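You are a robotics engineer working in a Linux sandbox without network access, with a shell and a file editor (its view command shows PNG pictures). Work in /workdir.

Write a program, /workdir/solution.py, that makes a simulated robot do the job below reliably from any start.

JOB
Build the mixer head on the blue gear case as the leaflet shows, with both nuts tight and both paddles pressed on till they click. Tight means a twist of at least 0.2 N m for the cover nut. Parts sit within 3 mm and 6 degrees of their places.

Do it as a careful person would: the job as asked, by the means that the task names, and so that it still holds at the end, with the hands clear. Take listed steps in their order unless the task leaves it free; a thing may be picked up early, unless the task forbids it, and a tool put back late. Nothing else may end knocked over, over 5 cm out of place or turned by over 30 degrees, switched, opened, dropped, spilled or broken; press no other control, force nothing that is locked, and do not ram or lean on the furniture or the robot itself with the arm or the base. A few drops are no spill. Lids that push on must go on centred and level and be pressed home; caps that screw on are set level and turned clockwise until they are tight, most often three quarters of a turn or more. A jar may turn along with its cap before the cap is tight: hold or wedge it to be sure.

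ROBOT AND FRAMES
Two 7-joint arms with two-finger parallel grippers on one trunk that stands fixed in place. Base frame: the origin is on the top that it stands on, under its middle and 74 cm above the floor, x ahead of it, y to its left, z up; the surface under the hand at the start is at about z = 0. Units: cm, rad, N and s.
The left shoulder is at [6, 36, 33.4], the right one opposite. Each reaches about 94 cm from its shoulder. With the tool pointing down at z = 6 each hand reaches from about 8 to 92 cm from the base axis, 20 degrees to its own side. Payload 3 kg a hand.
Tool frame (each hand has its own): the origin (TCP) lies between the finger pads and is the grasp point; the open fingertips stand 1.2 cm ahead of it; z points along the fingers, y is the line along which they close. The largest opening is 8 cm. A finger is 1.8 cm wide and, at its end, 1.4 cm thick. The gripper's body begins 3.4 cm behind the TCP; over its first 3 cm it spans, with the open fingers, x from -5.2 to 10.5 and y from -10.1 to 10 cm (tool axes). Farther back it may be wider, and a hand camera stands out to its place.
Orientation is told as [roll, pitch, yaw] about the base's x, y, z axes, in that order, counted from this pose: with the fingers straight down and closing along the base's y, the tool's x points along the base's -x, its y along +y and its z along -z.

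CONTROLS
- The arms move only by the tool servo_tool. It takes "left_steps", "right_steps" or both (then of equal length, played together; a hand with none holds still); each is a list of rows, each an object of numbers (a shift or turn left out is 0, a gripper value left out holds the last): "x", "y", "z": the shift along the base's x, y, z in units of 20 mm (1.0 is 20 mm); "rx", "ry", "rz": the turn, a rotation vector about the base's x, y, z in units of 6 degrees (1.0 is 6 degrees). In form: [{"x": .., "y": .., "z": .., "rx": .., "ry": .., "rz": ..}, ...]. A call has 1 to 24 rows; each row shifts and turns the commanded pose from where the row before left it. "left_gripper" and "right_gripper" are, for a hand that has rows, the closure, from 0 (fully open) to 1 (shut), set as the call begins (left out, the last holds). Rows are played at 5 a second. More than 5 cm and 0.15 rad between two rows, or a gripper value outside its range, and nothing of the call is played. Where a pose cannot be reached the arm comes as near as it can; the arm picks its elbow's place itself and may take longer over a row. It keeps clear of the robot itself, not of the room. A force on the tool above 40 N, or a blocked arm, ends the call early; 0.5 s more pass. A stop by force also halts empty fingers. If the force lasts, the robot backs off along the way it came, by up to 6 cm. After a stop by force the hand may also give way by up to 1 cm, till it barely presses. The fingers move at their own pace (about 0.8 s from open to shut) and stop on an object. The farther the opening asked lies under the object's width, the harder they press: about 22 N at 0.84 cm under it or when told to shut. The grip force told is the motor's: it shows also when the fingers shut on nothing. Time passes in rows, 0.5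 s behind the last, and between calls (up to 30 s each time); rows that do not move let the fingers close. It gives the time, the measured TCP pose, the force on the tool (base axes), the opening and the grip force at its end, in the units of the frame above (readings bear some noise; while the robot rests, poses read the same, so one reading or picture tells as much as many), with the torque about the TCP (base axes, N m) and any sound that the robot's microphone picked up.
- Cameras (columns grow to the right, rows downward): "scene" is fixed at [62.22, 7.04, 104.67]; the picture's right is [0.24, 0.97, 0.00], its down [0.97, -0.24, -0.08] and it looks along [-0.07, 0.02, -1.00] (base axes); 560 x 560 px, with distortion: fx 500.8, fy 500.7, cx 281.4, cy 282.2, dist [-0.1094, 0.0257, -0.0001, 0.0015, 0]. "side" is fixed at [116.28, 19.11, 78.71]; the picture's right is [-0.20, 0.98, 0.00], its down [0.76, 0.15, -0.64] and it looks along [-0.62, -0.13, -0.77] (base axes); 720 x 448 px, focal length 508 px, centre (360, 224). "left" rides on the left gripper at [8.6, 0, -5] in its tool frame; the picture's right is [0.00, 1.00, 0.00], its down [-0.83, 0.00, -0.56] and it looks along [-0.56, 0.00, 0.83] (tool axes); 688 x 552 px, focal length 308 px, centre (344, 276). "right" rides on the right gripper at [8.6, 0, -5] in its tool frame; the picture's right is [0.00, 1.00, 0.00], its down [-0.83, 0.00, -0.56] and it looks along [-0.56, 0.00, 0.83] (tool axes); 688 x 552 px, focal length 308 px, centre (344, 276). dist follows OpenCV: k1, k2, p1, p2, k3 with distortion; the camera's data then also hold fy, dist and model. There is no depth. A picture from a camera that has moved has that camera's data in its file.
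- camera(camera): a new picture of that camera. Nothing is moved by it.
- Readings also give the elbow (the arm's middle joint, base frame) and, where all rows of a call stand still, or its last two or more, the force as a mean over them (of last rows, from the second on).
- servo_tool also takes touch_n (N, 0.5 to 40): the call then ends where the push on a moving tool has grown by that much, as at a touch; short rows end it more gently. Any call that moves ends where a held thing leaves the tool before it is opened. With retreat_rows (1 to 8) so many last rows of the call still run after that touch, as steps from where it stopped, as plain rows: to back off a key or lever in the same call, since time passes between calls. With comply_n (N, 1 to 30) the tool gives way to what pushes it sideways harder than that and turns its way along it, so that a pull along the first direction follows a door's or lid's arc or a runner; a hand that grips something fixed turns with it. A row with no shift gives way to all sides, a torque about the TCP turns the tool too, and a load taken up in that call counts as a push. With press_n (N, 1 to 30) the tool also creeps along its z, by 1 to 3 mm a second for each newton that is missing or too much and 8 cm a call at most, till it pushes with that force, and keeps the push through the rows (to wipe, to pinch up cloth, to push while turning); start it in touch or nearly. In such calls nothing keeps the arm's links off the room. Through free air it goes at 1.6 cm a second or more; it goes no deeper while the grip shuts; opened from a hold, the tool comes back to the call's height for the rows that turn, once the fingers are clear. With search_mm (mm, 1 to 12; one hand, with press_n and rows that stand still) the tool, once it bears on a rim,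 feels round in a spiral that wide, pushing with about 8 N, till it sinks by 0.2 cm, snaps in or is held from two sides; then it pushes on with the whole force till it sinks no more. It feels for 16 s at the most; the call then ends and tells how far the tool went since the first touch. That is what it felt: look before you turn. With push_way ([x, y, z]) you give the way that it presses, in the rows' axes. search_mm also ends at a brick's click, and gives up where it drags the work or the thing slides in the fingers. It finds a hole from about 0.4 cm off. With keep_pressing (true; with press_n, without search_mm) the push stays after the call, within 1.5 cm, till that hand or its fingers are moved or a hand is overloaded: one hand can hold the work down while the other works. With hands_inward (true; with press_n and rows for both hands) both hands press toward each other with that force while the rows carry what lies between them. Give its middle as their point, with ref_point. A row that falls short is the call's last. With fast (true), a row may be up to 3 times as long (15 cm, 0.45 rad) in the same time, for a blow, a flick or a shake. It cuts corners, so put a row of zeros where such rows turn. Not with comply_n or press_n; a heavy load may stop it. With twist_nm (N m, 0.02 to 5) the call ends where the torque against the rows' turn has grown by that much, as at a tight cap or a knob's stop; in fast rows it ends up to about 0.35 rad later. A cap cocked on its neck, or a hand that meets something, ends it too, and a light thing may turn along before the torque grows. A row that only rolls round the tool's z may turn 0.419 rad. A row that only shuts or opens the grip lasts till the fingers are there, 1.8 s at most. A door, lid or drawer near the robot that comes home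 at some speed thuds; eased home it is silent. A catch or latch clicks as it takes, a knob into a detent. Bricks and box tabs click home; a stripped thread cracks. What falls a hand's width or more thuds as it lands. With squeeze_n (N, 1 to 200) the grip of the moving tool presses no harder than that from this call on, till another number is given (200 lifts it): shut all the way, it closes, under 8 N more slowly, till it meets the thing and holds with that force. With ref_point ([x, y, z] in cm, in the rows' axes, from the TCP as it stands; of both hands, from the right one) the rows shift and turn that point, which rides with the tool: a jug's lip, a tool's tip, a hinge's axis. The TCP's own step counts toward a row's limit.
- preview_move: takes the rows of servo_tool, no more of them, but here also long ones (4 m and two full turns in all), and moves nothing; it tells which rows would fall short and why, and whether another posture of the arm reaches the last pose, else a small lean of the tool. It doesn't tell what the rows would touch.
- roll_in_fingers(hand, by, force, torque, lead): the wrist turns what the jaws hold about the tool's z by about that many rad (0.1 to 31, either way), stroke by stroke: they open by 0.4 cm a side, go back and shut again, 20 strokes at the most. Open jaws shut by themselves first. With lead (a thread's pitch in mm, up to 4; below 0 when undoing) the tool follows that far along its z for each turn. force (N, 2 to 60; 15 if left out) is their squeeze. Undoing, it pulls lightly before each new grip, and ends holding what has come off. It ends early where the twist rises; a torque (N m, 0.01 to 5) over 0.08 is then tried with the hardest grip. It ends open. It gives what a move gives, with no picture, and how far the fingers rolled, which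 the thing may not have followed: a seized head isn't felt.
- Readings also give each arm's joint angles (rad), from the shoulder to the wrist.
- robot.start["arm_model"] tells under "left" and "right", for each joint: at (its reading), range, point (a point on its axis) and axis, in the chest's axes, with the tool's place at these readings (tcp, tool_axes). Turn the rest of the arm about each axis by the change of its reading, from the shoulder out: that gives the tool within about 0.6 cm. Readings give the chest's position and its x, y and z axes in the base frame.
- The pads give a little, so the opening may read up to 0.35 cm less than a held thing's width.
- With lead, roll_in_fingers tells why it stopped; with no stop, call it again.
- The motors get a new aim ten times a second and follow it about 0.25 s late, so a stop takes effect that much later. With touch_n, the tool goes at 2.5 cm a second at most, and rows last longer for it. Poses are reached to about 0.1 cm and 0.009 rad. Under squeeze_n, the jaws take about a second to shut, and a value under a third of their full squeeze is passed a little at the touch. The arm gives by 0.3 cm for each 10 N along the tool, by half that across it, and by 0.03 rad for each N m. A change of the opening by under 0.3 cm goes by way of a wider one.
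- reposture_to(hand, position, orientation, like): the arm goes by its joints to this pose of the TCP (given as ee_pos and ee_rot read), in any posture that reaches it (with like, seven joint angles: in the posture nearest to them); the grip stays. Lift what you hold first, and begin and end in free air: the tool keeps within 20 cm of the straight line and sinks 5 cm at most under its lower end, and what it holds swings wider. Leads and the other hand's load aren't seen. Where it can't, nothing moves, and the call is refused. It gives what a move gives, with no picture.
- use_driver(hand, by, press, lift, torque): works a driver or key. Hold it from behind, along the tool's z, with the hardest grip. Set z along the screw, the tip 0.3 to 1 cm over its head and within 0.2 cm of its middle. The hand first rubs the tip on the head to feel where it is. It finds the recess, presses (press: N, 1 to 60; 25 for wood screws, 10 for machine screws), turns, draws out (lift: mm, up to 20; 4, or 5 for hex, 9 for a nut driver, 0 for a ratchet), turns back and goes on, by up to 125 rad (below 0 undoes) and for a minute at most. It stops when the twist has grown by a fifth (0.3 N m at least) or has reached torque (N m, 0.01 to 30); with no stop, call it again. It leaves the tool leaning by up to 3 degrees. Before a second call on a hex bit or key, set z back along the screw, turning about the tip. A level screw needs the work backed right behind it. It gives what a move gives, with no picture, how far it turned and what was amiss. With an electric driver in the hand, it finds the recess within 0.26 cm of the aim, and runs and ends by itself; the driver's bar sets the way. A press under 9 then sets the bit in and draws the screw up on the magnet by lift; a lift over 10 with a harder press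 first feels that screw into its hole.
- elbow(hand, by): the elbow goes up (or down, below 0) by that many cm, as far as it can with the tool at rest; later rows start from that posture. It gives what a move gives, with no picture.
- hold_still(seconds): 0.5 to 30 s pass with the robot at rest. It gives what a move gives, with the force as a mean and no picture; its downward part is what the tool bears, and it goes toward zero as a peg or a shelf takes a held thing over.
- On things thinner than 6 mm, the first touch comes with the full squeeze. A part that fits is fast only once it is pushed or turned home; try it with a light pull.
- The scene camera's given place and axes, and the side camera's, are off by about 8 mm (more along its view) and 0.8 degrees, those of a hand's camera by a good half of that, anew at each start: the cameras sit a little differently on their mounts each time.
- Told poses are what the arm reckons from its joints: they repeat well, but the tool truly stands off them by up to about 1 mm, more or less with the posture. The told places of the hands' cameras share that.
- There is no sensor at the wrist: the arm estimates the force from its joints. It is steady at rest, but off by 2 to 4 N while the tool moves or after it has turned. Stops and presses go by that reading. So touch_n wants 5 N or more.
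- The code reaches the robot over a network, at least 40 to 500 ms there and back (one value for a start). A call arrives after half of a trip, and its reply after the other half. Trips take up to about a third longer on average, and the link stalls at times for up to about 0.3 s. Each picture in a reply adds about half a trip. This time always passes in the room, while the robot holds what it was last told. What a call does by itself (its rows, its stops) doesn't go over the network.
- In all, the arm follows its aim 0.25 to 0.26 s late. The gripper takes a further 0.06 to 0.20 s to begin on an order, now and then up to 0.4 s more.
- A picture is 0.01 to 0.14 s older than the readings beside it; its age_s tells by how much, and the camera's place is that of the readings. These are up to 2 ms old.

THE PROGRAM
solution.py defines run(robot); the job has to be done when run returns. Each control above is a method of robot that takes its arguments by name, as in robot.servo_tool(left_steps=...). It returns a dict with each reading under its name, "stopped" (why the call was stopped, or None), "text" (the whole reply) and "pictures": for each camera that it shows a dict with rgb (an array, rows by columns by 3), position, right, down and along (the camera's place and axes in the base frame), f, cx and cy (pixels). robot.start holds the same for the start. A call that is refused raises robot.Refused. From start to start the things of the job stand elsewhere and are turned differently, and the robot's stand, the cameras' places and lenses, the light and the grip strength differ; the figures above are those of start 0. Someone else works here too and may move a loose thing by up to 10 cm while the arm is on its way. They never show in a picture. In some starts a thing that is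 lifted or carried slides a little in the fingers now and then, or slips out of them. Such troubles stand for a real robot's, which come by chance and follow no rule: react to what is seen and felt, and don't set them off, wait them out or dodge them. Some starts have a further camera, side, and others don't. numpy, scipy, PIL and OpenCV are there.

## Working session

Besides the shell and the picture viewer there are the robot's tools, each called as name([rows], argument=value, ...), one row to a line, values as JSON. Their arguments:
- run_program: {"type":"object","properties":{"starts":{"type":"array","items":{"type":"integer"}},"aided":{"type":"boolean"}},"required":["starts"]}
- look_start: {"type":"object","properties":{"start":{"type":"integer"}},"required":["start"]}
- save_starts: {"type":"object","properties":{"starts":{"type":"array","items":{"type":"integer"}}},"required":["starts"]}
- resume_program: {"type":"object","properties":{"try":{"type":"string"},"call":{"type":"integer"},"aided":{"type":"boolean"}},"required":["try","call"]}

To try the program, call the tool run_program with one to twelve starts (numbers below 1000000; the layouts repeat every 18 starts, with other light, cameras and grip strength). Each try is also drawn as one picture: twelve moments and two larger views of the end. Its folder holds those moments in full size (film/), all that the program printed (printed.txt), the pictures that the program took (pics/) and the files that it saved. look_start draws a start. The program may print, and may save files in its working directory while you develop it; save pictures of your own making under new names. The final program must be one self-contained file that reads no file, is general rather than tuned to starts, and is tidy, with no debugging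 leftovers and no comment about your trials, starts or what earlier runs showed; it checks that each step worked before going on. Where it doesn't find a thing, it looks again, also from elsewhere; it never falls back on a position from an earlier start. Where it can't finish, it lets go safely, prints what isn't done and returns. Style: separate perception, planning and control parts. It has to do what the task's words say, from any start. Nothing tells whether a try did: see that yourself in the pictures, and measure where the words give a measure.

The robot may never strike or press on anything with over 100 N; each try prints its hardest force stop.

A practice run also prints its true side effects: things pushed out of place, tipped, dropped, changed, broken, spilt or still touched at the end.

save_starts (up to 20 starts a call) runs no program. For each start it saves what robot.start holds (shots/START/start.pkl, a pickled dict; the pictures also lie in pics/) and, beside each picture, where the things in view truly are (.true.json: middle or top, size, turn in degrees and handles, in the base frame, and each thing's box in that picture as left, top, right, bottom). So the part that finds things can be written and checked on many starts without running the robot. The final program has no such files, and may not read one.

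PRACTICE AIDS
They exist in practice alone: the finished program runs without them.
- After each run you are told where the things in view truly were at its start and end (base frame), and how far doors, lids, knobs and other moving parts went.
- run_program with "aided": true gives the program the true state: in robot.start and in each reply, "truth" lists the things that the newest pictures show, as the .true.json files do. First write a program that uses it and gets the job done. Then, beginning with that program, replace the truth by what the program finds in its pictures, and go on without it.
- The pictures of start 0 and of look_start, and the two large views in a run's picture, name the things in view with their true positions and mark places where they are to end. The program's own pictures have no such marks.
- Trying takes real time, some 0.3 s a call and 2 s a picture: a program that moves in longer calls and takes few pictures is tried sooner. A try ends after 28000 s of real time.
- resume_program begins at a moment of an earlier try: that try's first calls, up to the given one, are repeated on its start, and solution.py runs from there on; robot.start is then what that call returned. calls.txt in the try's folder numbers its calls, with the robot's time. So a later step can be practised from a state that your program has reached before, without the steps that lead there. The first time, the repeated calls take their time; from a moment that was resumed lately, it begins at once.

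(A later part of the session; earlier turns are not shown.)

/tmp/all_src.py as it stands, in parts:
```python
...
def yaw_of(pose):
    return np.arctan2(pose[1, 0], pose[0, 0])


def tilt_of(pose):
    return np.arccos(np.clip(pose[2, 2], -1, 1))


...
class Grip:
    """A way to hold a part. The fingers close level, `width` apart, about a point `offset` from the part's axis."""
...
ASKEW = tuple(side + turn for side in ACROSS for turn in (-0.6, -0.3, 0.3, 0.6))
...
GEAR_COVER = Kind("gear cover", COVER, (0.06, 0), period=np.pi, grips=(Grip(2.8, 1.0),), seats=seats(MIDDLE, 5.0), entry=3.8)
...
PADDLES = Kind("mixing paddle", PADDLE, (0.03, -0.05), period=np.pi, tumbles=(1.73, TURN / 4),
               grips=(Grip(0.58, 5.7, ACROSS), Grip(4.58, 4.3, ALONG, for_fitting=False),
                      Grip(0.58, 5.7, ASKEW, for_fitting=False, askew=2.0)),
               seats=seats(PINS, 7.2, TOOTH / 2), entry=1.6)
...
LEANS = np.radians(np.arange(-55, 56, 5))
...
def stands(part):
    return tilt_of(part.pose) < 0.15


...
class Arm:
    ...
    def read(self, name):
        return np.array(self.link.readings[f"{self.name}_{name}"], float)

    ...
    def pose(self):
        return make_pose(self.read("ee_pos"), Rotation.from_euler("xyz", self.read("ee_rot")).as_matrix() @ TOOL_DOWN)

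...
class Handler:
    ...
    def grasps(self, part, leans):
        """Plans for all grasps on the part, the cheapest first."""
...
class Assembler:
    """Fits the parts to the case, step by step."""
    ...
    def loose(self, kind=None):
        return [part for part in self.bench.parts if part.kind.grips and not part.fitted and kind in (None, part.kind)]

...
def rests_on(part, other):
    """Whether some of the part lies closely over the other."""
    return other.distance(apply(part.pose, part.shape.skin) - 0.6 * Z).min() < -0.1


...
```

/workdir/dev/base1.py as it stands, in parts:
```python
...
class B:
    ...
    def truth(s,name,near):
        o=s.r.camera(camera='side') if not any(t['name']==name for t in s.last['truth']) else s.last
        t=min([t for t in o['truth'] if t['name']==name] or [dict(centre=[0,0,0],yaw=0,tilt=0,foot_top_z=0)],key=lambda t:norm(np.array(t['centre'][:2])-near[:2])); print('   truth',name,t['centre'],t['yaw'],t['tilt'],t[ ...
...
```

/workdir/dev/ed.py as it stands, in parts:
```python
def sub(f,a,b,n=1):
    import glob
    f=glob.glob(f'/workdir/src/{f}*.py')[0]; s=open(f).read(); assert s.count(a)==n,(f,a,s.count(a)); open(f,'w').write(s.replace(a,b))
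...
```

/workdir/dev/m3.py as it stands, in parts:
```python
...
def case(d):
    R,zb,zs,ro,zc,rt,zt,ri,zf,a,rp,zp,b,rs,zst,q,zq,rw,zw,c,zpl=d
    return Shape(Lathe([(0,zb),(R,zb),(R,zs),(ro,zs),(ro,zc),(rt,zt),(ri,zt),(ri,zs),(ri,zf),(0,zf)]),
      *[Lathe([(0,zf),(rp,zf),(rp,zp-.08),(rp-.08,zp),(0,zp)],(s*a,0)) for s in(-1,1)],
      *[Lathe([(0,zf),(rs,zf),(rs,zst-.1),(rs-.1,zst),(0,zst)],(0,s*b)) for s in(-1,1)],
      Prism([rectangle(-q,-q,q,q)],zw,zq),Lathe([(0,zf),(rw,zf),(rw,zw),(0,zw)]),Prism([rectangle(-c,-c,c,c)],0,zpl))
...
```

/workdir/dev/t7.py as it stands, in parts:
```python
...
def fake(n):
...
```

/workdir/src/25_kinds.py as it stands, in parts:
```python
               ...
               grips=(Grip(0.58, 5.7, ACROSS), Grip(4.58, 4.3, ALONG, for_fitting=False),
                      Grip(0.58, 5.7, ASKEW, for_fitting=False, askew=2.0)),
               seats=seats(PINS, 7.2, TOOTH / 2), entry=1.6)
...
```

```bash
cd /workdir && cat src/85_handling.py src/90_assembly.py
```

```text
@dataclass
class Plan:
    """Which arm takes a part how. With a tilt, the part is first set down elsewhere at that tilt."""
    arm: Arm
    part: Part
    grasp: Grasp
    cost: float
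    tilt: float = None


def cheapest(plans):
    return min([plan for plan in plans if plan and np.isfinite(plan.cost)], key=lambda plan: plan.cost, default=None)


class Handler:
    """Picks parts up and sets them down."""
    LOOKOUT = 10.5      # a height of the tool at which the fingers pass over any loose part

    def __init__(self, bench):
        self.bench = bench
        self.refused = []

    def grasps(self, part, leans):
        """Plans for all grasps on the part, the cheapest first."""
        plans = []
        for arm in self.bench.able:
            for grasp in possible_grasps(arm.chain, part, self.bench.things(part), leans):
                place = arm.chain.place_of(grasp.pose_on(part))
                failures = sum(np.exp(-effort(place - other) / 6) for by, other in self.refused if by is arm)
                plans.append(Plan(arm, part, grasp, grasp.cost + 8 * failures + 0.7 * (arm is not self.bench.working)))
        return sorted(plans, key=lambda plan: plan.cost)

    def plan_to_seat(self, part, seat):
        """The best way to take a part straight to its seat with an upright tool, or None."""
        plans = [plan for plan in self.grasps(part, [0.0]) if plan.grasp.grip.for_fitting and plan.cost < 6] if stands(part) else []
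        for plan in plans:
            plan.cost += seat_choices(plan.arm.chain, plan.grasp.load(part), seat, self.bench.things(part))[1].min()
        return cheapest(plans)

    def plan_to_table(self, part, tilts):
        """The best way to set a part down on a free spot, at the first of the tilts that can be had, or None."""
        plans, bench = self.grasps(part, LEANS), self.bench
        for tilt in tilts:
            best, tried = None, set()
            for plan in plans:
                load = plan.grasp.load(part)
                key = plan.arm.name, load.grip, round(np.arctan2(load.pose[0, 2], -load.pose[2, 2]) / 0.05)
                if key not in tried and plan.cost < (best.cost if best else np.inf):
                    tried.add(key)
                    _, costs = spot_choices(plan.arm.chain, load, tilt, bench.case.pose[:3, 3], bench.things(part))
                    best = cheapest([best, replace(plan, cost=plan.cost + costs.min(), tilt=tilt)])
            if best:
                return best
        return None

    def confirm(self, part, views, radius):
        """Corrects the part's pose from new pictures. If it has gone, looks for it."""
        pose, score = locate(part, views, self.bench.things(part), radius)
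        note("seen", part.kind.name, pose[:3, 3], "moved", difference(part.pose, pose)[0], "score", round(score, 2))
        if score < 0.35:
            self.bench.parts.remove(part)
            self.bench.search_for_missing(part.middle)
            raise Setback(f"the {part.kind.name} isn't where it was")
        part.pose = pose

    def aim_at(self, plan):
        """The place of the planned grasp on the part as it is now seen."""
        yaws = np.array(grasp_yaws(plan.part, plan.grasp.grip))
        if not len(yaws):
            raise Setback(f"the {plan.part.kind.name} doesn't lie as it seemed to")
        plan.grasp.yaw = yaws[np.abs(wrap(yaws - plan.grasp.yaw)).argmin()]
        return plan.arm.chain.place_of(plan.grasp.pose_on(plan.part))

    def approach(self, plan):
        """Brings the open fingers over the part, looking at it on the way down."""
        bench, arm, part = self.bench, plan.arm, plan.part
        bench.use(arm)
        place = self.aim_at(plan)
        rise = stand_off(part, tool_pose(place))
        rises = np.linspace(rise, max(rise + 2.5, self.LOOKOUT - place[2]), 6)
        costs = awkwardness(arm.chain, raised(place, rises), hand_balls(plan.grasp.opening), bench.things())
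        lookout = rises[max(0, np.cumprod(costs < costs[0] + 1.5).sum() - 1)]
        try:
            arm.travel(raised(place, lookout), bench.things(), [place], plan.grasp.opening)
        except Setback:
            self.refused.append((arm, place))
            raise
        views = [arm.look()]
        self.confirm(part, views, 1.2)
        arm.follow([raised(self.aim_at(plan), rise)], 2.5)
        views.append(arm.look())
        self.confirm(part, views if tilt_of(part.pose) > 0.04 else views[-1:], 0.3)

    def take(self, plan):
        """Grips the part and lifts it off what it rests on."""
        bench, arm, part, grip = self.bench, plan.arm, plan.part, plan.grasp.grip
        self.approach(plan)
        above, place = arm.place, self.aim_at(plan)
        arm.play(arm.eased([above, raised(place, above[2] - place[2] - 0.6), place], 0.45), touch_n=11)
        if arm.pose[2, 3] > place[2] + 0.25:
            self.refused.append((arm, place))
            arm.follow([above])
            raise Setback(f"the fingers met something over the {part.kind.name}")
        arm.set_fingers(0)
        note("grip", arm.opening, arm.read("grip_force"), "off", difference(tool_pose(place), arm.pose))
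        if not grip.width - 0.4 < arm.opening < grip.width + 0.25:
            self.refused.append((arm, place))
            arm.set_fingers(max(plan.grasp.opening, arm.opening + RELEASE_PLAY))
            arm.follow([above])
            raise Setback(f"the fingers didn't close on the {part.kind.name} as they should")
        bench.parts.remove(part)
        arm.load = plan.grasp.load(part)
        arm.load.pose[::2, 3] = (inverse(arm.pose) @ part.pose)[::2, 3]
        before = arm.load.pose
        arm.load.pose, score = pose_in_hand(arm.load, arm.look(), bench.things())
        note("held", before[:3, 3], difference(before, arm.load.pose)[0], round(score, 2))
        self.lift(arm)

    @staticmethod
    def lift(arm):
        """Raises the held part off the table, or off the peg that it may be on."""
        on_table = (arm.pose @ arm.load.pose)[2, 3] < 0.5
        arm.follow([raised(arm.place, 1.4 if on_table else arm.load.kind.entry + 1)], 0.7)

    def has_slid(self, arm, view):
        """Corrects the pose of the part in the fingers from a picture. Tells whether it has slid."""
        load = arm.load
        if not arm.holds:
            raise Setback(f"the {load.kind.name} has slipped out of the fingers")
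        steady, steady_support = pose_in_hand(load, view, self.bench.parts)
        slid, slid_support = pose_after_slide(load, view)
        pixels = [view.project(apply(view.tool @ pose, load.shape.skin)) for pose in (steady, slid)]
        has_slid = slid_support > steady_support + 0.05 and norm(pixels[0] - pixels[1]).mean() > 3.5
        note("hold", difference(load.pose, steady)[0], round(steady_support, 2), *difference(steady, slid), round(slid_support, 2), "px %.1f" % norm(pixels[0] - pixels[1]).mean())
        load.pose = slid if has_slid else steady
        return has_slid

    def bring(self, arm, poses, costs, height):
        """Carries the held part to `height` over the best of the poses that there is a way to. Gives that pose."""
        things, failure = self.bench.things(), Setback(f"there is no room to put the {arm.load.kind.name} down")
        places = arm.chain.place_of(poses @ inverse(arm.load.pose))
        costs = costs + effort(places - arm.place) / 60
        for _ in range(4):
            if np.isinf(costs.min()):
                break
            place, heights = places[costs.argmin()], height + np.arange(0, 9, 0.4)
            filling = hand_balls(arm.opening, arm.load)
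            room = room_for_balls(tool_pose(raised(place, heights)), filling[filling[:, 3] < 1], things).min(1)
            try:
                arm.travel(raised(place, heights[np.argmax(np.minimum.accumulate(room[::-1])[::-1] > 1)]), things, [place])
            except NoWay as no_way:
                failure, costs = no_way, np.where(effort(places - place) < 6, np.inf, costs)
                continue
            return poses[costs.argmin()]
        raise failure

    def release(self, arm, play):
        """Opens the fingers and lifts them off. Gives the part, at the pose at which it was let go."""
        part = replace(arm.load, pose=arm.pose @ arm.load.pose)
        arm.play([moved(arm.aim, (arm.pose[2, 3] - arm.aim[2, 3]) * Z)])
        arm.set_fingers(arm.opening + play)
        arm.load = None
        self.bench.parts.append(part)
        arm.follow([raised(arm.place, stand_off(part, arm.pose) + 0.5)], 1.2)
        return part

    def set_down(self, arm, tilt):
        """Puts the held part on a free spot of the table."""
        bench, load = self.bench, arm.load
        spot = self.bring(arm, *spot_choices(arm.chain, load, tilt, bench.case.pose[:3, 3], bench.things()), 1.4)
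        self.has_slid(arm, arm.look())
        arm.go(moved(spot, 0.8 * Z) @ inverse(load.pose), stride=1)
        arm.feel(-0.9 * Z, 7, 0.15)
        self.release(arm, PLAY).pose = spot

    def free_hand(self, arm, tilt):
        """After a setback, sets down what the hand still holds, or looks for what it has lost."""
        for _ in range(2):
            if arm.holds:
                with suppress(Setback):
                    self.lift(arm)
                    self.set_down(arm, tilt)
        if arm.holds:
            with suppress(Setback):
                arm.feel(-(arm.pose @ arm.load.pose)[2, 3] * Z, 11)
                self.release(arm, RELEASE_PLAY)
        if arm.load:
            near, arm.load = (arm.pose @ arm.load.pose)[:3, 3], None
            arm.set_fingers(arm.opening + RELEASE_PLAY)
            arm.follow([raised(arm.place, 5)])
            self.bench.search_for_missing(near)


class NutTurner:
    """Screws a nut down with the fingers, stroke by stroke. It begins with the fingers shut on the nut."""
    TIGHT = 0.2
    MOST_STROKES = 40

    def __init__(self, bench, arm, nut, seat):
        self.bench, self.arm, self.nut, self.seat = bench, arm, nut, seat
        self.gap = nut.kind.short
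        self.height = arm.place[2] - self.gap

    def free_turn(self, swing):
        arm = self.arm
        return free_swing(arm.chain, arm.read("joint angles"), arm.place, swing, HAND_BALLS, self.bench.things(self.nut))

    def turn(self, angle, sink, pace, **options):
        """Turns clockwise. Tells whether the twist stopped it."""
        shares = np.linspace(0, 1, int(angle / pace) + 2)[1:]
        return self.arm.play([moved(self.arm.aim, -sink * share * Z, -angle * share * Z) for share in shares], **options)

    def grip_anew(self):
        """Lets go, turns back, looks how far down the nut is and grips it again."""
        arm, nut = self.arm, self.nut
        arm.set_fingers(nut.grip.width + RELEASE_PLAY)
        turn = self.free_turn(NUT_SWING)
        back = np.r_[self.seat[:2, 3], self.height + self.gap, 0, 0, arm.place[5] + turn]
        arm.play(tool_pose(np.linspace(arm.place, back, int(abs(turn) / 0.4) + 2)[1:]), fast=True)
        pose, score = on_seat(nut.kind, self.seat, [arm.look()], self.bench.things(nut))
        note("nut", round(self.gap, 3), "seen", (pose - self.seat)[:3, 3] * 10, round(score, 2), "lag", difference(arm.aim, arm.pose)[0], "turn %.1f" % turn)
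        self.gap = pose[2, 3] - self.seat[2, 3]
        arm.set_fingers(0)
        if not arm.holds:
            raise Setback("the nut has come off its stud")

    def run_down(self):
        """Turns the nut till it sinks no more."""
        turned_idly, lowest = 0.0, self.gap
        for _ in range(self.MOST_STROKES):
            angle = max(0.0, -self.free_turn(-NUT_SWING))
            bite = 0.12 * (self.gap > self.nut.kind.short - 0.1)
            self.turn(angle, np.clip(self.gap, 0, PITCH * angle / TURN) + bite, 0.3 if self.gap > 0.15 else 0.2)
            self.gap = max(0, self.gap - PITCH * angle / TURN)
            self.grip_anew()
            turned_idly = 0.0 if self.gap < lowest - 0.05 else turned_idly + angle
            lowest = lowest if turned_idly else self.gap
            if turned_idly > 4 and self.gap < 0.15:
                return
            if turned_idly > 14:
                break
        raise Setback("the nut doesn't go down its thread")

    def tighten(self):
        """Turns on with the fingers sliding, the longer the weaker their grip, and tries the nut's twist."""
        to_slide = max(3.0, 25 * min(1.5, 20 / self.arm.read("grip_force")) ** 2.5)
        for _ in range(self.MOST_STROKES):
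            angle = max(0.0, -self.free_turn(-NUT_SWING))
            if to_slide > 0:
                self.turn(angle, 0, 0.2)
            elif self.turn(angle, 0, 0.05, twist_nm=self.TIGHT):
                return
            to_slide -= angle
            self.grip_anew()
        raise Setback("the nut doesn't get tight")


class Assembler:
    """Fits the parts to the case, step by step."""
    ATTEMPTS = 14
    HOME = 0.12         # a part is taken to be down when it seems to be no farther than this over its seat
    NEARLY = 0.25       # and when it goes no farther, this will do

    def __init__(self, bench):
        self.bench, self.handler = bench, Handler(bench)

    def loose(self, kind=None):
        return [part for part in self.bench.parts if part.kind.grips and not part.fitted and kind in (None, part.kind)]

    def plan_to_table(self, part):
        """The best way to stand a part up on a free spot, or to come nearer to that, or None."""
        tilts = [tilt for tilt in part.kind.tumbles if tilt < tilt_of(part.pose) + 0.5]
        return self.handler.plan_to_table(part, [0, *tilts])

    def plan(self, kind, seat):
        """The next move toward filling a seat: a part to the seat, or a part to where it is better to take."""
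        if not self.loose(kind):
            self.bench.search_for_missing()
        parts = sorted(self.loose(kind), key=lambda part: norm(part.middle - seat[:3, 3]))
        burdens = [other for other in self.loose() if any(other is not part and rests_on(other, part) for part in parts)]
        plan = None if burdens else cheapest([self.handler.plan_to_seat(part, seat) for part in parts])
        for part in burdens or parts:
            plan = plan or self.plan_to_table(part)
        if plan is None:
            self.bench.parts = [part for part in self.bench.parts if part not in (burdens or parts)]
            raise Setback(f"no {kind.name} was found that a hand can take")
        return plan

    def line_up(self, arm, seat):
        """Holds the part just over its seat, by a picture that shows both. Gives the seat as this arm reckons it."""
        load = arm.load
        view, off = self.bench.look_at_case(arm, replace(load, pose=arm.pose @ load.pose))
        if self.handler.has_slid(arm, view):
            raise Setback(f"the {load.kind.name} has slid in the fingers")
        note("case", off, "lag", difference(arm.aim, arm.pose)[0])
        seat = moved(seat, off * (1, 1, 0))
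        hover = arm.chain.place_of(moved(seat, (load.kind.entry + 0.35) * Z) @ inverse(load.pose))
        arm.follow([raised(hover, max(0, arm.place[2] - hover[2] - 0.3)), hover], 1)
        return seat

    @staticmethod
    def gap(arm, seat):
        return (arm.pose @ arm.load.pose)[2, 3] - seat[2, 3] - arm.load.kind.short

    def lower(self, arm, seat, force=7):
        """Lowers the part till it meets something."""
        arm.feel(-max(0.1, self.gap(arm, seat) + 0.15 + arm.aim[2, 3] - arm.pose[2, 3]) * Z, force, 0.15)
        note("lower", round(self.gap(arm, seat), 2), ((arm.pose @ arm.load.pose) - seat)[:2, 3], arm.read("contact_force"))

    def work_in(self, arm, seat, radii=(0.1, 0.2, 0.3)):
        """Lowers the part, and wriggles it where it sticks, ever wider. Tells whether it got all the way down."""
        self.lower(arm, seat)
        radii = list(radii)
        while radii and self.gap(arm, seat) > self.HOME:
            before = self.gap(arm, seat)
            arm.wriggle(radii[0], 0.05, 0.3 + arm.aim[2, 3] - arm.pose[2, 3])
            self.lower(arm, seat, 6)
            if self.gap(arm, seat) > before - 0.15:
                radii = radii[1:] if before > self.NEARLY else []
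        return self.gap(arm, seat) < self.NEARLY

    def key_on(self, arm, seat):
        """Turns the sun gear tooth by tooth till its hidden square hole meets the shaft."""
        way = -np.sign(arm.chain.swing(arm.place))
        for radius, tooth in itertools.product((0.1, 0.2), range(4)):
            hover = moved(seat, (arm.load.kind.entry + 0.2) * Z, way * tooth * TOOTH * Z) @ inverse(arm.load.pose)
            arm.follow([raised(arm.place, hover[2, 3] - arm.place[2]), arm.chain.place_of(hover)], 1)
            if self.work_in(arm, seat, [radius]):
                return True
        return False

    def press_on(self, arm, seat):
        """Presses a paddle down, ever harder, till it clicks."""
        sounds = self.bench.link.sounds
        sounds.clear()
        if not self.work_in(arm, seat) and self.gap(arm, seat) > 0.8:
            return False
        for _ in range(4):
            if any(word in sound for sound in sounds for word in ("snap", "click")):
                return True
            arm.feel(-0.2 * Z, 8, 0.1)
        return False

    def screw_on(self, arm, seat):
        if not self.work_in(arm, seat):
            return False
        turner = NutTurner(self.bench, arm, arm.load, seat)
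        turner.run_down()
        turner.tighten()
        return True

    def tap_down(self, arm, part):
        """Presses the highest point of a cocked ring down with the shut fingers."""
        way = np.arctan2(-part.pose[1, 2], -part.pose[0, 2])
        point = part.pose[:3, 3] + part.grip.offset * heading(way) + (part.shape.height + FINGER_TIP + 1.5) * Z
        places = arm.chain.place_of(tool_pose([np.r_[point, 0, 0, way + turn] for turn in (0, np.pi)]))
        place = places[awkwardness(arm.chain, places, hand_balls(0), self.bench.things()).argmin()]
        arm.travel(place, self.bench.things(), [raised(place, -2)], opening=0)
        arm.feel(-2.6 * Z, 11, 0.15)
        arm.follow([raised(place, 1.5)], 1.2)

    def inspect(self, arm, part, seat):
        """Looks at a part that was let go on its seat, from more sides if in doubt. Gives how far it stands proud."""
        bench, views = self.bench, []
        for swing in (None, -1.6, 1.6):
            if swing is not None:
                yaw = arm.chain.bearing(part.middle) + arm.chain.middle_yaw + swing
                with suppress(NoWay):
                    arm.travel(viewing_place(part.middle, 20, yaw, 0.6), bench.things(), opening=FULL_OPENING)
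            views.append(bench.look_at_case(arm, part)[0])
            part.pose, score = on_seat(part.kind, seat, views, bench.things(part))
            proud = apply(part.pose, part.shape.skin)[:, 2].max() - seat[2, 3] - part.shape.height
            note("inspect", part.kind.name, *difference(seat, part.pose), "proud %.2f" % proud, round(score, 2))
            if score > 0.4 and proud < self.NEARLY:
                break
        if score < 0.35:
            bench.parts.remove(part)
            bench.search_for_missing(part.middle)
            raise Setback(f"the {part.kind.name} isn't on its seat")
        return proud

    def fit(self, arm, seat):
        """Puts the held part on its seat, lets go, and checks by eye that it is there."""
        bench, kind = self.bench, arm.load.kind
        seat = self.handler.bring(arm, *seat_choices(arm.chain, arm.load, seat, bench.things()), kind.entry + 1)
        put_on = {SUN_GEAR: self.key_on, NUTS: self.screw_on, PADDLES: self.press_on}.get(kind, self.work_in)
        if not put_on(arm, self.line_up(arm, seat)):
            raise Setback(f"the {kind.name} doesn't go on")
        part = self.handler.release(arm, RELEASE_PLAY)
        taps = 3 * (kind is SEALING_RING)
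        while self.inspect(arm, part, seat) > self.NEARLY:
            if not taps:
                raise Setback(f"the {kind.name} isn't all the way down")
            self.tap_down(arm, part)
            taps -= 1
        part.pose, part.fitted = upright(*seat[:3, 3], yaw_of(part.pose)), True
        note("FITTED", kind.name)

    def fill(self, kind, place):
        """Gets a part of that kind fitted at that place on the case."""
        seat = self.bench.case.pose @ place
        last = Setback(f"a {kind.name} was moved again and again without getting to its seat")
        for _ in range(self.ATTEMPTS):
            plan = None
            try:
                plan = self.plan(kind, seat)
                note("PLAN", plan.part.kind.name, plan.part.middle, plan.arm.name, "yaw %.2f lean %.2f cost %.1f" % (plan.grasp.yaw, plan.grasp.lean, plan.cost), plan.tilt)
                self.handler.take(plan)
                if plan.tilt is None:
                    self.fit(plan.arm, seat)
                    return
                self.handler.set_down(plan.arm, plan.tilt)
            except Setback as setback:
                note("SETBACK", setback)
                last = setback
                if plan:
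                    self.handler.free_hand(plan.arm, plan.tilt or 0)
        raise last


def rests_on(part, other):
    """Whether some of the part lies closely over the other."""
    return other.distance(apply(part.pose, part.shape.skin) - 0.6 * Z).min() < -0.1


def run(robot):
    bench = Bench(robot)
    note(bench)
    to_do = [(kind, place) for kind in STEPS for place in kind.seats]
    try:
        bench.get_to_know()
        assembler = Assembler(bench)
        while to_do:
            assembler.fill(*to_do[0])
            del to_do[0]
        print("The mixer head is built.")
    except Setback as setback:
        print(f"Gave up: {setback}. Not fitted: {', '.join(kind.name for kind, _ in to_do)}.")
    with suppress(Setback):
        bench.use(None)
```

```bash
cd /workdir && cat dev/lib.py dev/hook.py dev/t7.py dev/ed.py dev/n1.py mk.sh
```

```text
import sys,glob,pickle,time,os; sys.path.insert(0,'/workdir')
_src=''.join(open(f).read() for f in sorted(glob.glob('/workdir/src/*.py')))
open('/tmp/all_src.py','w').write(_src)
exec(compile(_src,'/tmp/all_src.py','exec'))
from truth import truth
np.set_printoptions(suppress=True,precision=2,linewidth=200)
def start(i): return pickle.load(open(f'/workdir/shots/{i}/start.pkl','rb'))
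def tiles(ims,cols):
    ims=list(ims)
    h=max(i.shape[0] for i in ims); w=max(i.shape[1] for i in ims)
    ims=[cv2.copyMakeBorder(i,0,h-i.shape[0],0,w-i.shape[1],cv2.BORDER_CONSTANT) for i in ims]
    while len(ims)%cols: ims.append(ims[0]*0)
    return np.vstack([np.hstack(ims[i:i+cols]) for i in range(0,len(ims),cols)])
def draw(v,items,s=4,pad=12,screens=(),rot=True,full=False):
    os_=[v.outline(sh,inverse(v.pose)@T,2.5,screens) for sh,T in items]
    px=np.vstack([o.pixels for o in os_]+[np.zeros((0,2))])
    if not len(px) and not full: return np.zeros((8,8,3),np.uint8)
    if full: lo=np.zeros(2,int); hi=v.size
    else: lo=np.maximum(px.min(0).astype(int)-pad,0); hi=np.minimum(px.max(0).astype(int)+pad,v.size)
    im=v.rgb[lo[1]:hi[1],lo[0]:hi[0],::-1]
    im=(255*(im/255.)**.7).astype(np.uint8)
    if s>20: s=s/max(im.shape)
    im=cv2.resize(im,None,fx=s,fy=s,interpolation=cv2.INTER_CUBIC if s>1 else cv2.INTER_AREA)
    for p in px:
        q=((p-lo+.5)*s-.5).round().astype(int); im[q[1]:q[1]+1+(s>2),q[0]:q[0]+1+(s>2)]=(0,0,255)
    return im[::-1,::-1].copy() if rot else im
def fitdims(make,d0,items,reaches=(6,4,3,2,2,1.5,1.5,1.5),sig=.3,doubts=[0]*6,screens=()):
    """items: list of (pose, views); each pose gets its own correction"""
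    d=np.array(d0,float); d0=d.copy(); poses=[p for p,_ in items]; n=len(d)
    for reach in reaches:
        A=[];b=[];w=[]
        sh=make(d); alts=[make(d+1e-6*e) for e in np.eye(n)]
        for k,(_,views) in enumerate(items):
          pose=poses[k]
          for v in views:
            C=inverse(v.pose)@pose; eye=inverse(C)[:3,3]; sp=.0913
            P,Tn=sh.edges(eye,sp); px=v.to_pixels(apply(C,P)); ok=~sh.hides(P,eye)&v.sees(apply(pose,P),screens)
            nn=unit(v.to_pixels(apply(C,P+.01*Tn))-px)[:,::-1]*(1,-1)
            off,cl=v.nearest_edges(Outline(P[ok],Tn[ok],px[ok],nn[ok]),reach)
            J=np.zeros((ok.sum(),n+6*len(items)))
            try:
                for j,a in enumerate(alts): J[:,j]=np.sum((v.to_pixels(apply(C,a.edges(eye,sp)[0]))-px)*nn,1)[ok]/1e-6
            except ValueError: continue
            for j,e in enumerate(np.eye(6)): J[:,n+6*k+j]=np.sum((v.project(apply(moved(pose,e[:3]*1e-6,e[3:]*1e-6),P))-px)*nn,1)[ok]/1e-6
            A.append(J);b.append(off);w.append(cl)
        A=np.vstack(A);b=np.concatenate(b);cl=np.concatenate(w); st=np.zeros(A.shape[1])
        s=np.r_[np.ones(n)*sig,np.tile(np.maximum(doubts,1e-7),len(items))]
        for sc in (.6,.4,.3,.3):
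            w=.2*cl**2/(1+((b-A@st)/(sc*reach))**2)**2
            st=np.linalg.solve((A.T*w)@A+np.diag(s**-2.),(A.T*w)@b-np.r_[(d-d0)/sig**2,np.zeros(6*len(items))])
        d+=st[:n]; poses=[moved(p,st[n+6*k:][:3],st[n+6*k+3:][:3]) for k,p in enumerate(poses)]
    print('dims',d.round(3).tolist(),'support',np.array([support(make(d),p,v,screens) for p,(_,v) in zip(poses,items)]))
    return d,poses
def toolof(rd,h): return make_pose(rd[h+'_ee_pos'],Rotation.from_euler('xyz',rd[h+'_ee_rot']).as_matrix()@TOOL_DOWN)
def loadlog(run):
    return pickle.load(open(glob.glob(f'/workdir/runs/{run}/log.pkl')[0],'rb'))
def viewof(L,e):
    (c,p),=e['pictures'].items(); v=View({**p,'rgb':cv2.imdecode(p['rgb'],1)}); v.cam=c; v.rd=e['readings']; v.where=e['where']; v.truth=e['truth']
    v.told=moved(v.told,L.get('shifts',{}).get(c,np.zeros(3)))
    v.pose=v.told@L.get('mounts',{}).get(c,np.eye(4))
    if c in('left','right'):
        v.tool=toolof(v.rd,c); v.screens=[Thing(fingers(round(v.rd[c+'_gripper_width'],1)),v.tool)]
    return v
def surveyed(s):
    L=loadlog(f'00[89]_start{s}' if isinstance(s,int) else s); V=[viewof(L,e) for e in L['log'] if e['pictures'] and 'get_to_know' in e['where']]
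    fx=[Thing(TRUNK,make_pose(),.2),Thing(ARM_STAND,upright(6,36),.2),Thing(ARM_STAND,upright(6,-36),.2),Thing(PLATED_CASE,L['case']),Thing(LEAFLET,L['leaflet'],1.5)]
    return L,V,fx
class Replay:
    """plays a log back, whatever is asked"""
    class Refused(Exception): pass
    def __init__(self,L,stop=10**9): self.start=L['start']; self.log=L['log']; self.i=0; self.stop=min(stop,len(self.log))
    def __getattr__(self,name):
        def call(**k):
            if self.i>=self.stop: raise StopIteration
            e=self.log[self.i]; self.i+=1; assert e['control']==name,(self.i,name,e['control'])
            return {**e['readings'],'pictures':{c:{**p,'rgb':cv2.imdecode(p['rgb'],1)} for c,p in e['pictures'].items()}}
        return call
KN={k.name:k for k in (*STEPS,PADDLE_HOLDER)}
def partof(name,pose,fitted=False): return Part(KN[name].shape,pose,kind=KN[name],fitted=fitted)
def true_pose(t):
    k=KN[t['name']]; return upright(*t['centre'][:2],(sum(t['foot_top_z'])+t['centre'][2])/3-k.shape.height/2,np.radians(t['yaw']))
def nearest_truth(e,part):
    c=[t for t in e['truth'] or [] if t['name']==part.kind.name]
    return min(c,key=lambda t:norm(np.array(t['centre'])-part.middle)) if c else None


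# ---- development hook
import pickle, time, traceback
np.set_printoptions(suppress=True, precision=2, linewidth=200)
LOG = []
_call = Link.call
def state_of(b):
    return dict(case=b.case and b.case.pose.copy(), parts=[(p.kind.name, p.pose.copy(), p.fitted) for p in b.parts],
                loads={a.name: a.load and (a.load.kind.name, a.load.pose.copy()) for a in b.arms})
def _logged(self, control, **k):
    t = time.time()
    o = _call(self, control, **k)
    r = {a: b for a, b in self.readings.items() if a not in ('pictures', 'arm_model', 'truth')}
    pics = {c: {**p, 'rgb': cv2.imencode('.png', p['rgb'])[1]} for c, p in (o.get('pictures') or {}).items()}
    LOG.append(dict(control=control, args=k, readings=r, pictures=pics, truth=o.get('truth'), real=time.time() - t,
                    where=[f.name for f in traceback.extract_stack()[-10:-1]], state=BENCH and state_of(BENCH[0])))
    if control == 'preview_move' and 'every row' not in o['text']: print('   #%d PREVIEW' % len(LOG), o['text'][:200])
    lines = [l[:150] for l in o['text'].split('\n') if 'heard' in l or 'out of reach' in l or 'leant' in l]
    stop = o.get('stopped') or ''
    if stop and 'as much as was asked' not in stop and 'amount asked' not in stop or lines:
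        print('   #%d' % len(LOG), 'STOP', stop[:110], lines)
    return o
Link.call = _logged
_run = run
def run(robot):
    t = time.time()
    try: _run(robot)
    except Exception: print(traceback.format_exc()[-1500:])
    if BENCH:
        b = BENCH[0]
        SAVE.update(mounts={a.name: a.mount for a in b.able}, shifts={a.name: a.camera_shift for a in b.arms},
                    case=b.case and b.case.pose, leaflet=b.leaflet and b.leaflet.pose)
    pickle.dump(dict(start={a: b for a, b in robot.start.items()}, log=LOG, **SAVE), open('log.pkl', 'wb'))
    print('calls', len(LOG), 'pics', sum(len(l['pictures']) for l in LOG), 'clock', LOG[-1]['readings']['clock'], 'real %.0f' % (time.time() - t), 'in calls %.0f' % sum(l['real'] for l in LOG))
    print(' ' * 3000 + '.')
SAVE = {}
BENCH = []
def note(*a):
    if isinstance(a[0], Bench): BENCH.append(a[0]); return
    print('#%d %.0fs' % (len(LOG), LOG[-1]['readings']['clock']), *a)
exec(open('/workdir/dev/lib.py').read())
# offline planning check on true layouts
class R:
    class Refused(Exception): pass
    def camera(self,camera): return self.start
def note(*a): pass
KN={k.name:k for k in (*STEPS,PADDLE_HOLDER)}
def fake(n):
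    r=R(); r.start=start(n); b=Bench(r); b.arms[0].mount=b.arms[1].mount=np.eye(4); T=truth(n)
    L=[t for t in T if t['name']=='leaflet'][0]; b.leaflet=Thing(LEAFLET,upright(*L['centre'][:2],0,np.radians(L['yaw'])),1.5)
    if os.path.exists(f'/tmp/found{n}.pkl') and n<10:
        b.case=Thing(PLATED_CASE,loadlog(f'00[89]_start{n}')['case']); b.parts=[Part(KN[k].shape,p,kind=KN[k]) for k,p in pickle.load(open(f'/tmp/found{n}.pkl','rb'))]
        for p in b.parts: p.pose=settled(p,b.things(p))
    else:
        v=View(r.start['pictures']['scene']); c=find_blue(v); c[:2]-=find_leaflet(v,c)[:2,3]-L['centre'][:2]; c[1]=2*np.sign(L['centre'][1]); b.case=Thing(PLATED_CASE,upright(*c))
    for t in T:
        k=KN.get(t['name'])
        if k and (k in b.missing() or n>=10): b.parts.append(Part(k.shape,resting(k.shape,np.r_[t['centre'][:2],0],np.radians(t['tilt']),np.radians(t['yaw'])),kind=k))
    return b
if __name__=='__main__':
  for n in map(int,sys.argv[1:]):
    b=fake(n); A=Assembler(b); o=[]; t=time.time()
    for k in STEPS:
        for pl in k.seats:
            seat=b.case.pose@pl
            for i in range(3):
                keep=list(b.parts)
                try: p=A.plan(k,seat)
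                except Setback as e: p=None; b.parts=keep
                if p is None: o.append(f'**FAIL {k.name} {A.loose(k)[0].middle.round()}'); q=A.loose(k)[0]; q.pose=seat; q.fitted=True; break
                b.working=p.arm
                if p.tilt is None: o.append(f'{p.arm.name[0]}{p.cost:.1f}'); p.part.pose=seat; p.part.fitted=True; break
                P,c=spot_choices(p.arm.chain,p.grasp.load(p.part),p.tilt,b.case.pose[:3,3],b.things(p.part))
                o.append(f'[{p.part.kind.name.split()[-1]} {p.part.middle[:2].round()} {p.arm.name[0]} lean {np.degrees(p.grasp.lean):.0f} c{p.cost:.1f} tilt {p.tilt}]'); p.part.pose=P[c.argmin()]
    print(n,'%.0fs'%(time.time()-t),*o,flush=True)
def sub(f,a,b,n=1):
    import glob
    f=glob.glob(f'/workdir/src/{f}*.py')[0]; s=open(f).read(); assert s.count(a)==n,(f,a,s.count(a)); open(f,'w').write(s.replace(a,b))
def between(f,a,b,new):
    import glob
    f=glob.glob(f'/workdir/src/{f}*.py')[0]; s=open(f).read(); i=s.index(a); j=s.index(b,i+1) if b else len(s); open(f,'w').write(s[:i]+new+s[j:])
exec(open('/workdir/dev/lib.py').read())
for r in sys.argv[1:]:
    L=loadlog(r); print('==',r); prev=None; acc=0; out=[]
    for i,e in enumerate(L['log']):
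        if 'screw_down' not in e['where'] and not (prev is not None and e['pictures']): continue
        rd=e['readings']
        if e['pictures']:
            h=list(e['pictures'])[0]
            n=[t for t in e['truth'] if t['name']=='cover nut']
            key=[k for k in n[0] if 'mid' in k or 'cent' in k][0] if n else None
            n=sorted(n,key=lambda t:norm(np.array(t[key])[:2]-rd[h+'_ee_pos'][:2]))
            if not n: continue
            y=[v for k,v in n[0].items() if 'turn' in k or 'yaw' in k][0]
            print('#%d'%(i+1),' | '.join(out),'  => hand %.0f nut %s'%(acc,None if prev is None else (prev-y)%360)); out=[]; acc=0
            prev=y if 'screw_down' in e['where'] else None
        elif 'twist_nm' in e['args']:
            h='left' if 'left_steps' in e['args'] else 'right'
            t=-sum(s['rz'] for s in e['args'][h+'_steps'])*6; acc+=t
            out.append('%.0f %.2f%s g%.0f'%(t,rd[h+'_moment'][2],'*' if rd['stopped'] else '',rd[h+'_grip_force']))
#!/bin/bash
cd /workdir && cat src/*.py "$@" dev/hook.py > solution.py && python3 -m py_compile solution.py && wc -l solution.py
```

```bash
cd /workdir && export OMP_NUM_THREADS=1 && python3 - <<'E'
exec(open('dev/ed.py').read())
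sub('25',"""                      Grip(0.58, 5.7, ASKEW, for_fitting=False, askew=2.0)),""","""                      Grip(0.58, 5.7, ASKEW, for_fitting=False, askew=2.0), Grip(2.26, 0.4, for_fitting=False)),""")
E
(python3 dev/t7.py 3 8 10 & python3 dev/t7.py 12 14 4; wait)
```

```text
3 19s l3.8 l3.8 [gear [11. 10.] l lean -15 c2.3 tilt 0] l0.8 l0.1 l0.2 l4.2 **FAIL gear cover [ 59. -21.   1.] r2.5 r2.1 l5.3 r9.3 r0.0 [paddle [ 57. -28.] r lean 40 c8.1 tilt 0] r0.0
12 19s l3.8 [bush [14. -0.] l lean -20 c2.0 tilt 0] l3.3 l0.8 l0.1 r0.9 r4.2 r3.4 r2.1 r2.4 r4.2 [seal [ 90. -11.] r lean 40 c6.4 tilt 0] r4.2 r0.7 [paddle [90. 10.] l lean -40 c9.5 tilt 0] l0.0
14 22s r5.6 [bush [ 4. -9.] r lean -25 c3.8 tilt 0] r3.3 r1.8 r0.2 r0.4 r4.2 r2.6 r1.4 l2.6 l4.3 l4.5 [paddle [ 68. -14.] l lean -20 c4.4 tilt 0] l0.0 [paddle [83. -4.] r lean 20 c2.3 tilt 0] r0.0
8 26s r3.7 r3.5 [gear [  7. -11.] l lean 35 c3.9 tilt 0] l0.4 l0.1 r1.2 r6.2 r2.5 r1.4 r1.7 r4.2 [seal [82.  3.] l lean -20 c5.9 tilt 0] l4.2 l0.7 [paddle [66. -4.] l lean -10 c2.7 tilt 1.73] [paddle [61.  2.] l lean -20 c5.7 tilt 0] l0.0
4 20s l3.9 l4.3 [gear [81.  3.] l lean -15 c1.7 tilt 0] l0.4 l0.2 [gear [93. 18.] l lean -40 c7.3 tilt 0] l0.2 [ring [ 84. -27.] r lean 10 c8.0 tilt 0] r4.2 l2.8 l1.3 l3.6 l4.2 l4.8 l0.1 [paddle [16. 11.] l lean 20 c1.3 tilt 0] l0.0
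10 26s r4.1 r3.4 r0.4 r0.1 [gear [ 12. -12.] l lean -20 c2.5 tilt 0] l0.2 l4.2 l2.3 l1.4 [nut [84. 16.] l lean 15 c1.5 tilt 0] l1.3 r5.1 r4.9 [paddle [ 48. -10.] r lean -20 c2.9 tilt 1.73] [paddle [32.  2.] l lean -20 c7.9 tilt 0] l0.0 [paddle [ 84. -12.] r lean -20 c2.9 tilt 0] r0.0
```

```bash
cd /workdir && export OMP_NUM_THREADS=1 && cat > /tmp/a.py <<'E'
__name__='x'
exec(open('/workdir/dev/t7.py').read())
b=fake(3); A=Assembler(b)
for p in b.parts: print(p.kind.name,p.middle,round(tilt_of(p.pose),2),p.pose[:3,2])
print(b.leaflet.pose[:3,3],yaw_of(b.leaflet.pose),b.case.pose[:3,3])
p=[p for p in b.parts if p.kind is PADDLES and not stands(p)][0]
print(p.pose)
pl=A.handler.grasps(p,LEANS)
for q in pl[:20]: print(q.arm.name,q.grasp)
print([ (o.kind.name) for o in A.loose() if rests_on(o,A.loose(GEAR_COVER)[0]) and o.kind is not GEAR_COVER])
for t in truth(3): print(t['name'],t['centre'],t['tilt'],t['yaw'])
E
python3 /tmp/a.py
```

```text
paddle holder [ 48.66 -39.88   1.2 ] 0.0 [0. 0. 1.]
sealing ring [31.84 25.22  0.4 ] 0.0 [0. 0. 1.]
gear cover [ 58.65 -20.83   1.12] 0.0 [0. 0. 1.]
sun gear [10.61  9.6   1.85] 0.0 [0. 0. 1.]
planet gear [27.23 -3.65  2.75] 0.0 [0. 0. 1.]
shaft seal [ 15.98 -16.4    0.45] 0.0 [0. 0. 1.]
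shaft seal [49.99 -5.15  0.45] 0.0 [0. 0. 1.]
cover nut [ 62.54 -43.66   0.9 ] 0.0 [0. 0. 1.]
mixing paddle [ 51.09 -49.62   3.61] 0.0 [0. 0. 1.]
bronze bush [ 24.57 -15.55   0.76] 0.0 [0. 0. 1.]
cover nut [ 72.25 -26.87   0.9 ] 0.0 [0. 0. 1.]
bronze bush [ 24.38 -24.71   0.76] 0.0 [0. 0. 1.]
mixing paddle [ 56.71 -27.63   1.18] 1.58 [ 0.51  0.86 -0.01]
planet gear [33.    5.16  2.75] 0.0 [0. 0. 1.]
[62.9  2.5  0. ] -0.8028514559173916 [ 37.61 -13.29   0.  ]
[[ -0.86   0.     0.51  54.89]
 [  0.51   0.01   0.86 -30.74]
 [  0.     1.    -0.01   1.21]
 [  0.     0.     0.     1.  ]]
['mixing paddle']
bronze bush [24.6, -15.6, 0.8] 0 108.0
bronze bush [24.4, -24.8, 0.8] 0 -163.0
cover nut [72.2, -26.9, 0.9] 0 130.0
cover nut [62.5, -43.8, 0.9] 0 126.0
gear cover [58.6, -20.9, 1.1] 0 -31.0
leaflet [62.9, 2.5, 13.3] 0 -46.0
mixing paddle [51.0, -49.7, 3.6] 0 105.0
mixing paddle [56.7, -27.7, 1.1] 91 -30.0
paddle holder [48.7, -40.0, 1.2] 0 -35.0
planet gear [27.1, -3.8, 2.8] 0 71.0
planet gear [32.9, 5.0, 2.8] 0 -117.0
sealing ring [31.7, 25.1, 0.4] 0 0.0
shaft seal [16.0, -16.5, 0.5] 0 -163.0
shaft seal [49.8, -5.3, 0.5] 0 49.0
sun gear [10.5, 9.5, 1.8] 0 7.0
```

look_start(start=3)

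```text
clock: 0.0
left_ee_pos: [59.79, 5.12, 30.49]
left_ee_rot: [0.0, 0.0, 0.002]
left_contact_force: [0.0, 0.0, 0.0]
left_moment: [0.0, 0.0, 0.0]
left_gripper_width: 8.0
left_grip_force: 0.0
left_joint angles: [0.436, 0.241, 0.093, 1.824, -0.024, 1.077, 0.539]
left_elbow: [19.71, 28.78, 62.1]
right_ee_pos: [46.91, -48.08, 28.8]
right_ee_rot: [0.0, 0.0, 0.0]
right_contact_force: [0.0, 0.0, 0.0]
right_moment: [0.0, 0.0, 0.0]
right_gripper_width: 8.0
right_grip_force: 0.1
right_joint angles: [-0.297, -0.311, 0.009, 2.527, 0.003, 0.925, -0.29]
right_elbow: [4.29, -35.38, 66.0]
chest position: [-0.0, -0.01, 33.42]
chest axes: [[1.0, 0.0004, 0.0], [-0.0004, 1.0, 0.0], [0.0, 0.0, 1.0]]
pictures: runs/020_start3/pics/000_scene.png, runs/020_start3/pics/000_right.png, runs/020_start3/pics/000_left.png, runs/020_start3/pics/000_side.png
```

```bash
cd /workdir && export OMP_NUM_THREADS=1 && python3 - <<'E'
exec(open('dev/ed.py').read())
sub('25',"Grip(2.26, 0.4, for","Grip(2.26, 0.0, for")
E
python3 /tmp/a.py | grep -i grasp | cut -c1-250; python3 dev/t7.py 3
```

```text
right Grasp(grip=Grip(width=2.26, tip=0.0, spins=(), offset=0.0, for_fitting=False, askew=0.0), yaw=np.float64(1.0404800797124523), lean=np.float64(0.0), play=1.2, cost=np.float64(3.0026395744039203))
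right Grasp(grip=Grip(width=2.26, tip=0.0, spins=(), offset=0.0, for_fitting=False, askew=0.0), yaw=np.float64(1.0404800797124523), lean=np.float64(0.08726646259971647), play=1.2, cost=np.float64(3.042318690478649))
right Grasp(grip=Grip(width=2.26, tip=0.0, spins=(), offset=0.0, for_fitting=False, askew=0.0), yaw=np.float64(1.0404800797124523), lean=np.float64(0.17453292519943295), play=1.2, cost=np.float64(3.1594768565787237))
right Grasp(grip=Grip(width=2.26, tip=0.0, spins=(), offset=0.0, for_fitting=False, askew=0.0), yaw=np.float64(1.0404800797124523), lean=np.float64(-0.08726646259971647), play=1.2, cost=np.float64(3.2566328670342317))
right Grasp(grip=Grip(width=2.26, tip=0.0, spins=(), offset=0.0, for_fitting=False, askew=0.0), yaw=np.float64(1.0404800797124523), lean=np.float64(0.2617993877991494), play=1.2, cost=np.float64(3.3562401024858275))
right Grasp(grip=Grip(width=2.26, tip=0.0, spins=(), offset=0.0, for_fitting=False, askew=0.0), yaw=np.float64(-2.1011125738773413), lean=np.float64(0.2617993877991494), play=1.2, cost=np.float64(3.451082490129513))
right Grasp(grip=Grip(width=2.26, tip=0.0, spins=(), offset=0.0, for_fitting=False, askew=0.0), yaw=np.float64(-2.1011125738773413), lean=np.float64(0.17453292519943295), play=1.2, cost=np.float64(3.626741858483426))
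right Grasp(grip=Grip(width=2.26, tip=0.0, spins=(), offset=0.0, for_fitting=False, askew=0.0), yaw=np.float64(1.0404800797124523), lean=np.float64(0.3490658503988659), play=1.2, cost=np.float64(4.035681162523509))
right Grasp(grip=Grip(width=2.26, tip=0.0, spins=(), offset=0.0, for_fitting=False, askew=0.0), yaw=np.float64(-2.1011125738773413), lean=np.float64(0.3490658503988659), play=1.2, cost=np.float64(4.354642144538969))
right Grasp(grip=Grip(width=2.26, tip=0.0, spins=(), offset=0.0, for_fitting=False, askew=0.0), yaw=np.float64(1.0404800797124523), lean=np.float64(-0.17453292519943295), play=1.2, cost=np.float64(4.622231855281468))
right Grasp(grip=Grip(width=2.26, tip=0.0, spins=(), offset=0.0, for_fitting=False, askew=0.0), yaw=np.float64(-2.1011125738773413), lean=np.float64(0.08726646259971647), play=1.2, cost=np.float64(5.40655036397658))
right Grasp(grip=Grip(width=2.26, tip=0.0, spins=(), offset=0.0, for_fitting=False, askew=0.0), yaw=np.float64(1.0404800797124523), lean=np.float64(-0.2617993877991494), play=1.2, cost=np.float64(7.351070168330628))
3 22s l3.8 l3.8 [gear [11. 10.] l lean -15 c2.3 tilt 0] l0.8 l0.1 l0.2 l4.2 [paddle [ 57. -28.] r lean 0 c5.4 tilt 1.73] r3.3 r1.8 r2.1 l5.3 r9.3 r0.0 [paddle [ 34. -33.] r lean -25 c4.4 tilt 0] r0.0
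```

```bash
cd /workdir && ./mk.sh
```

```text
2190 solution.py
```

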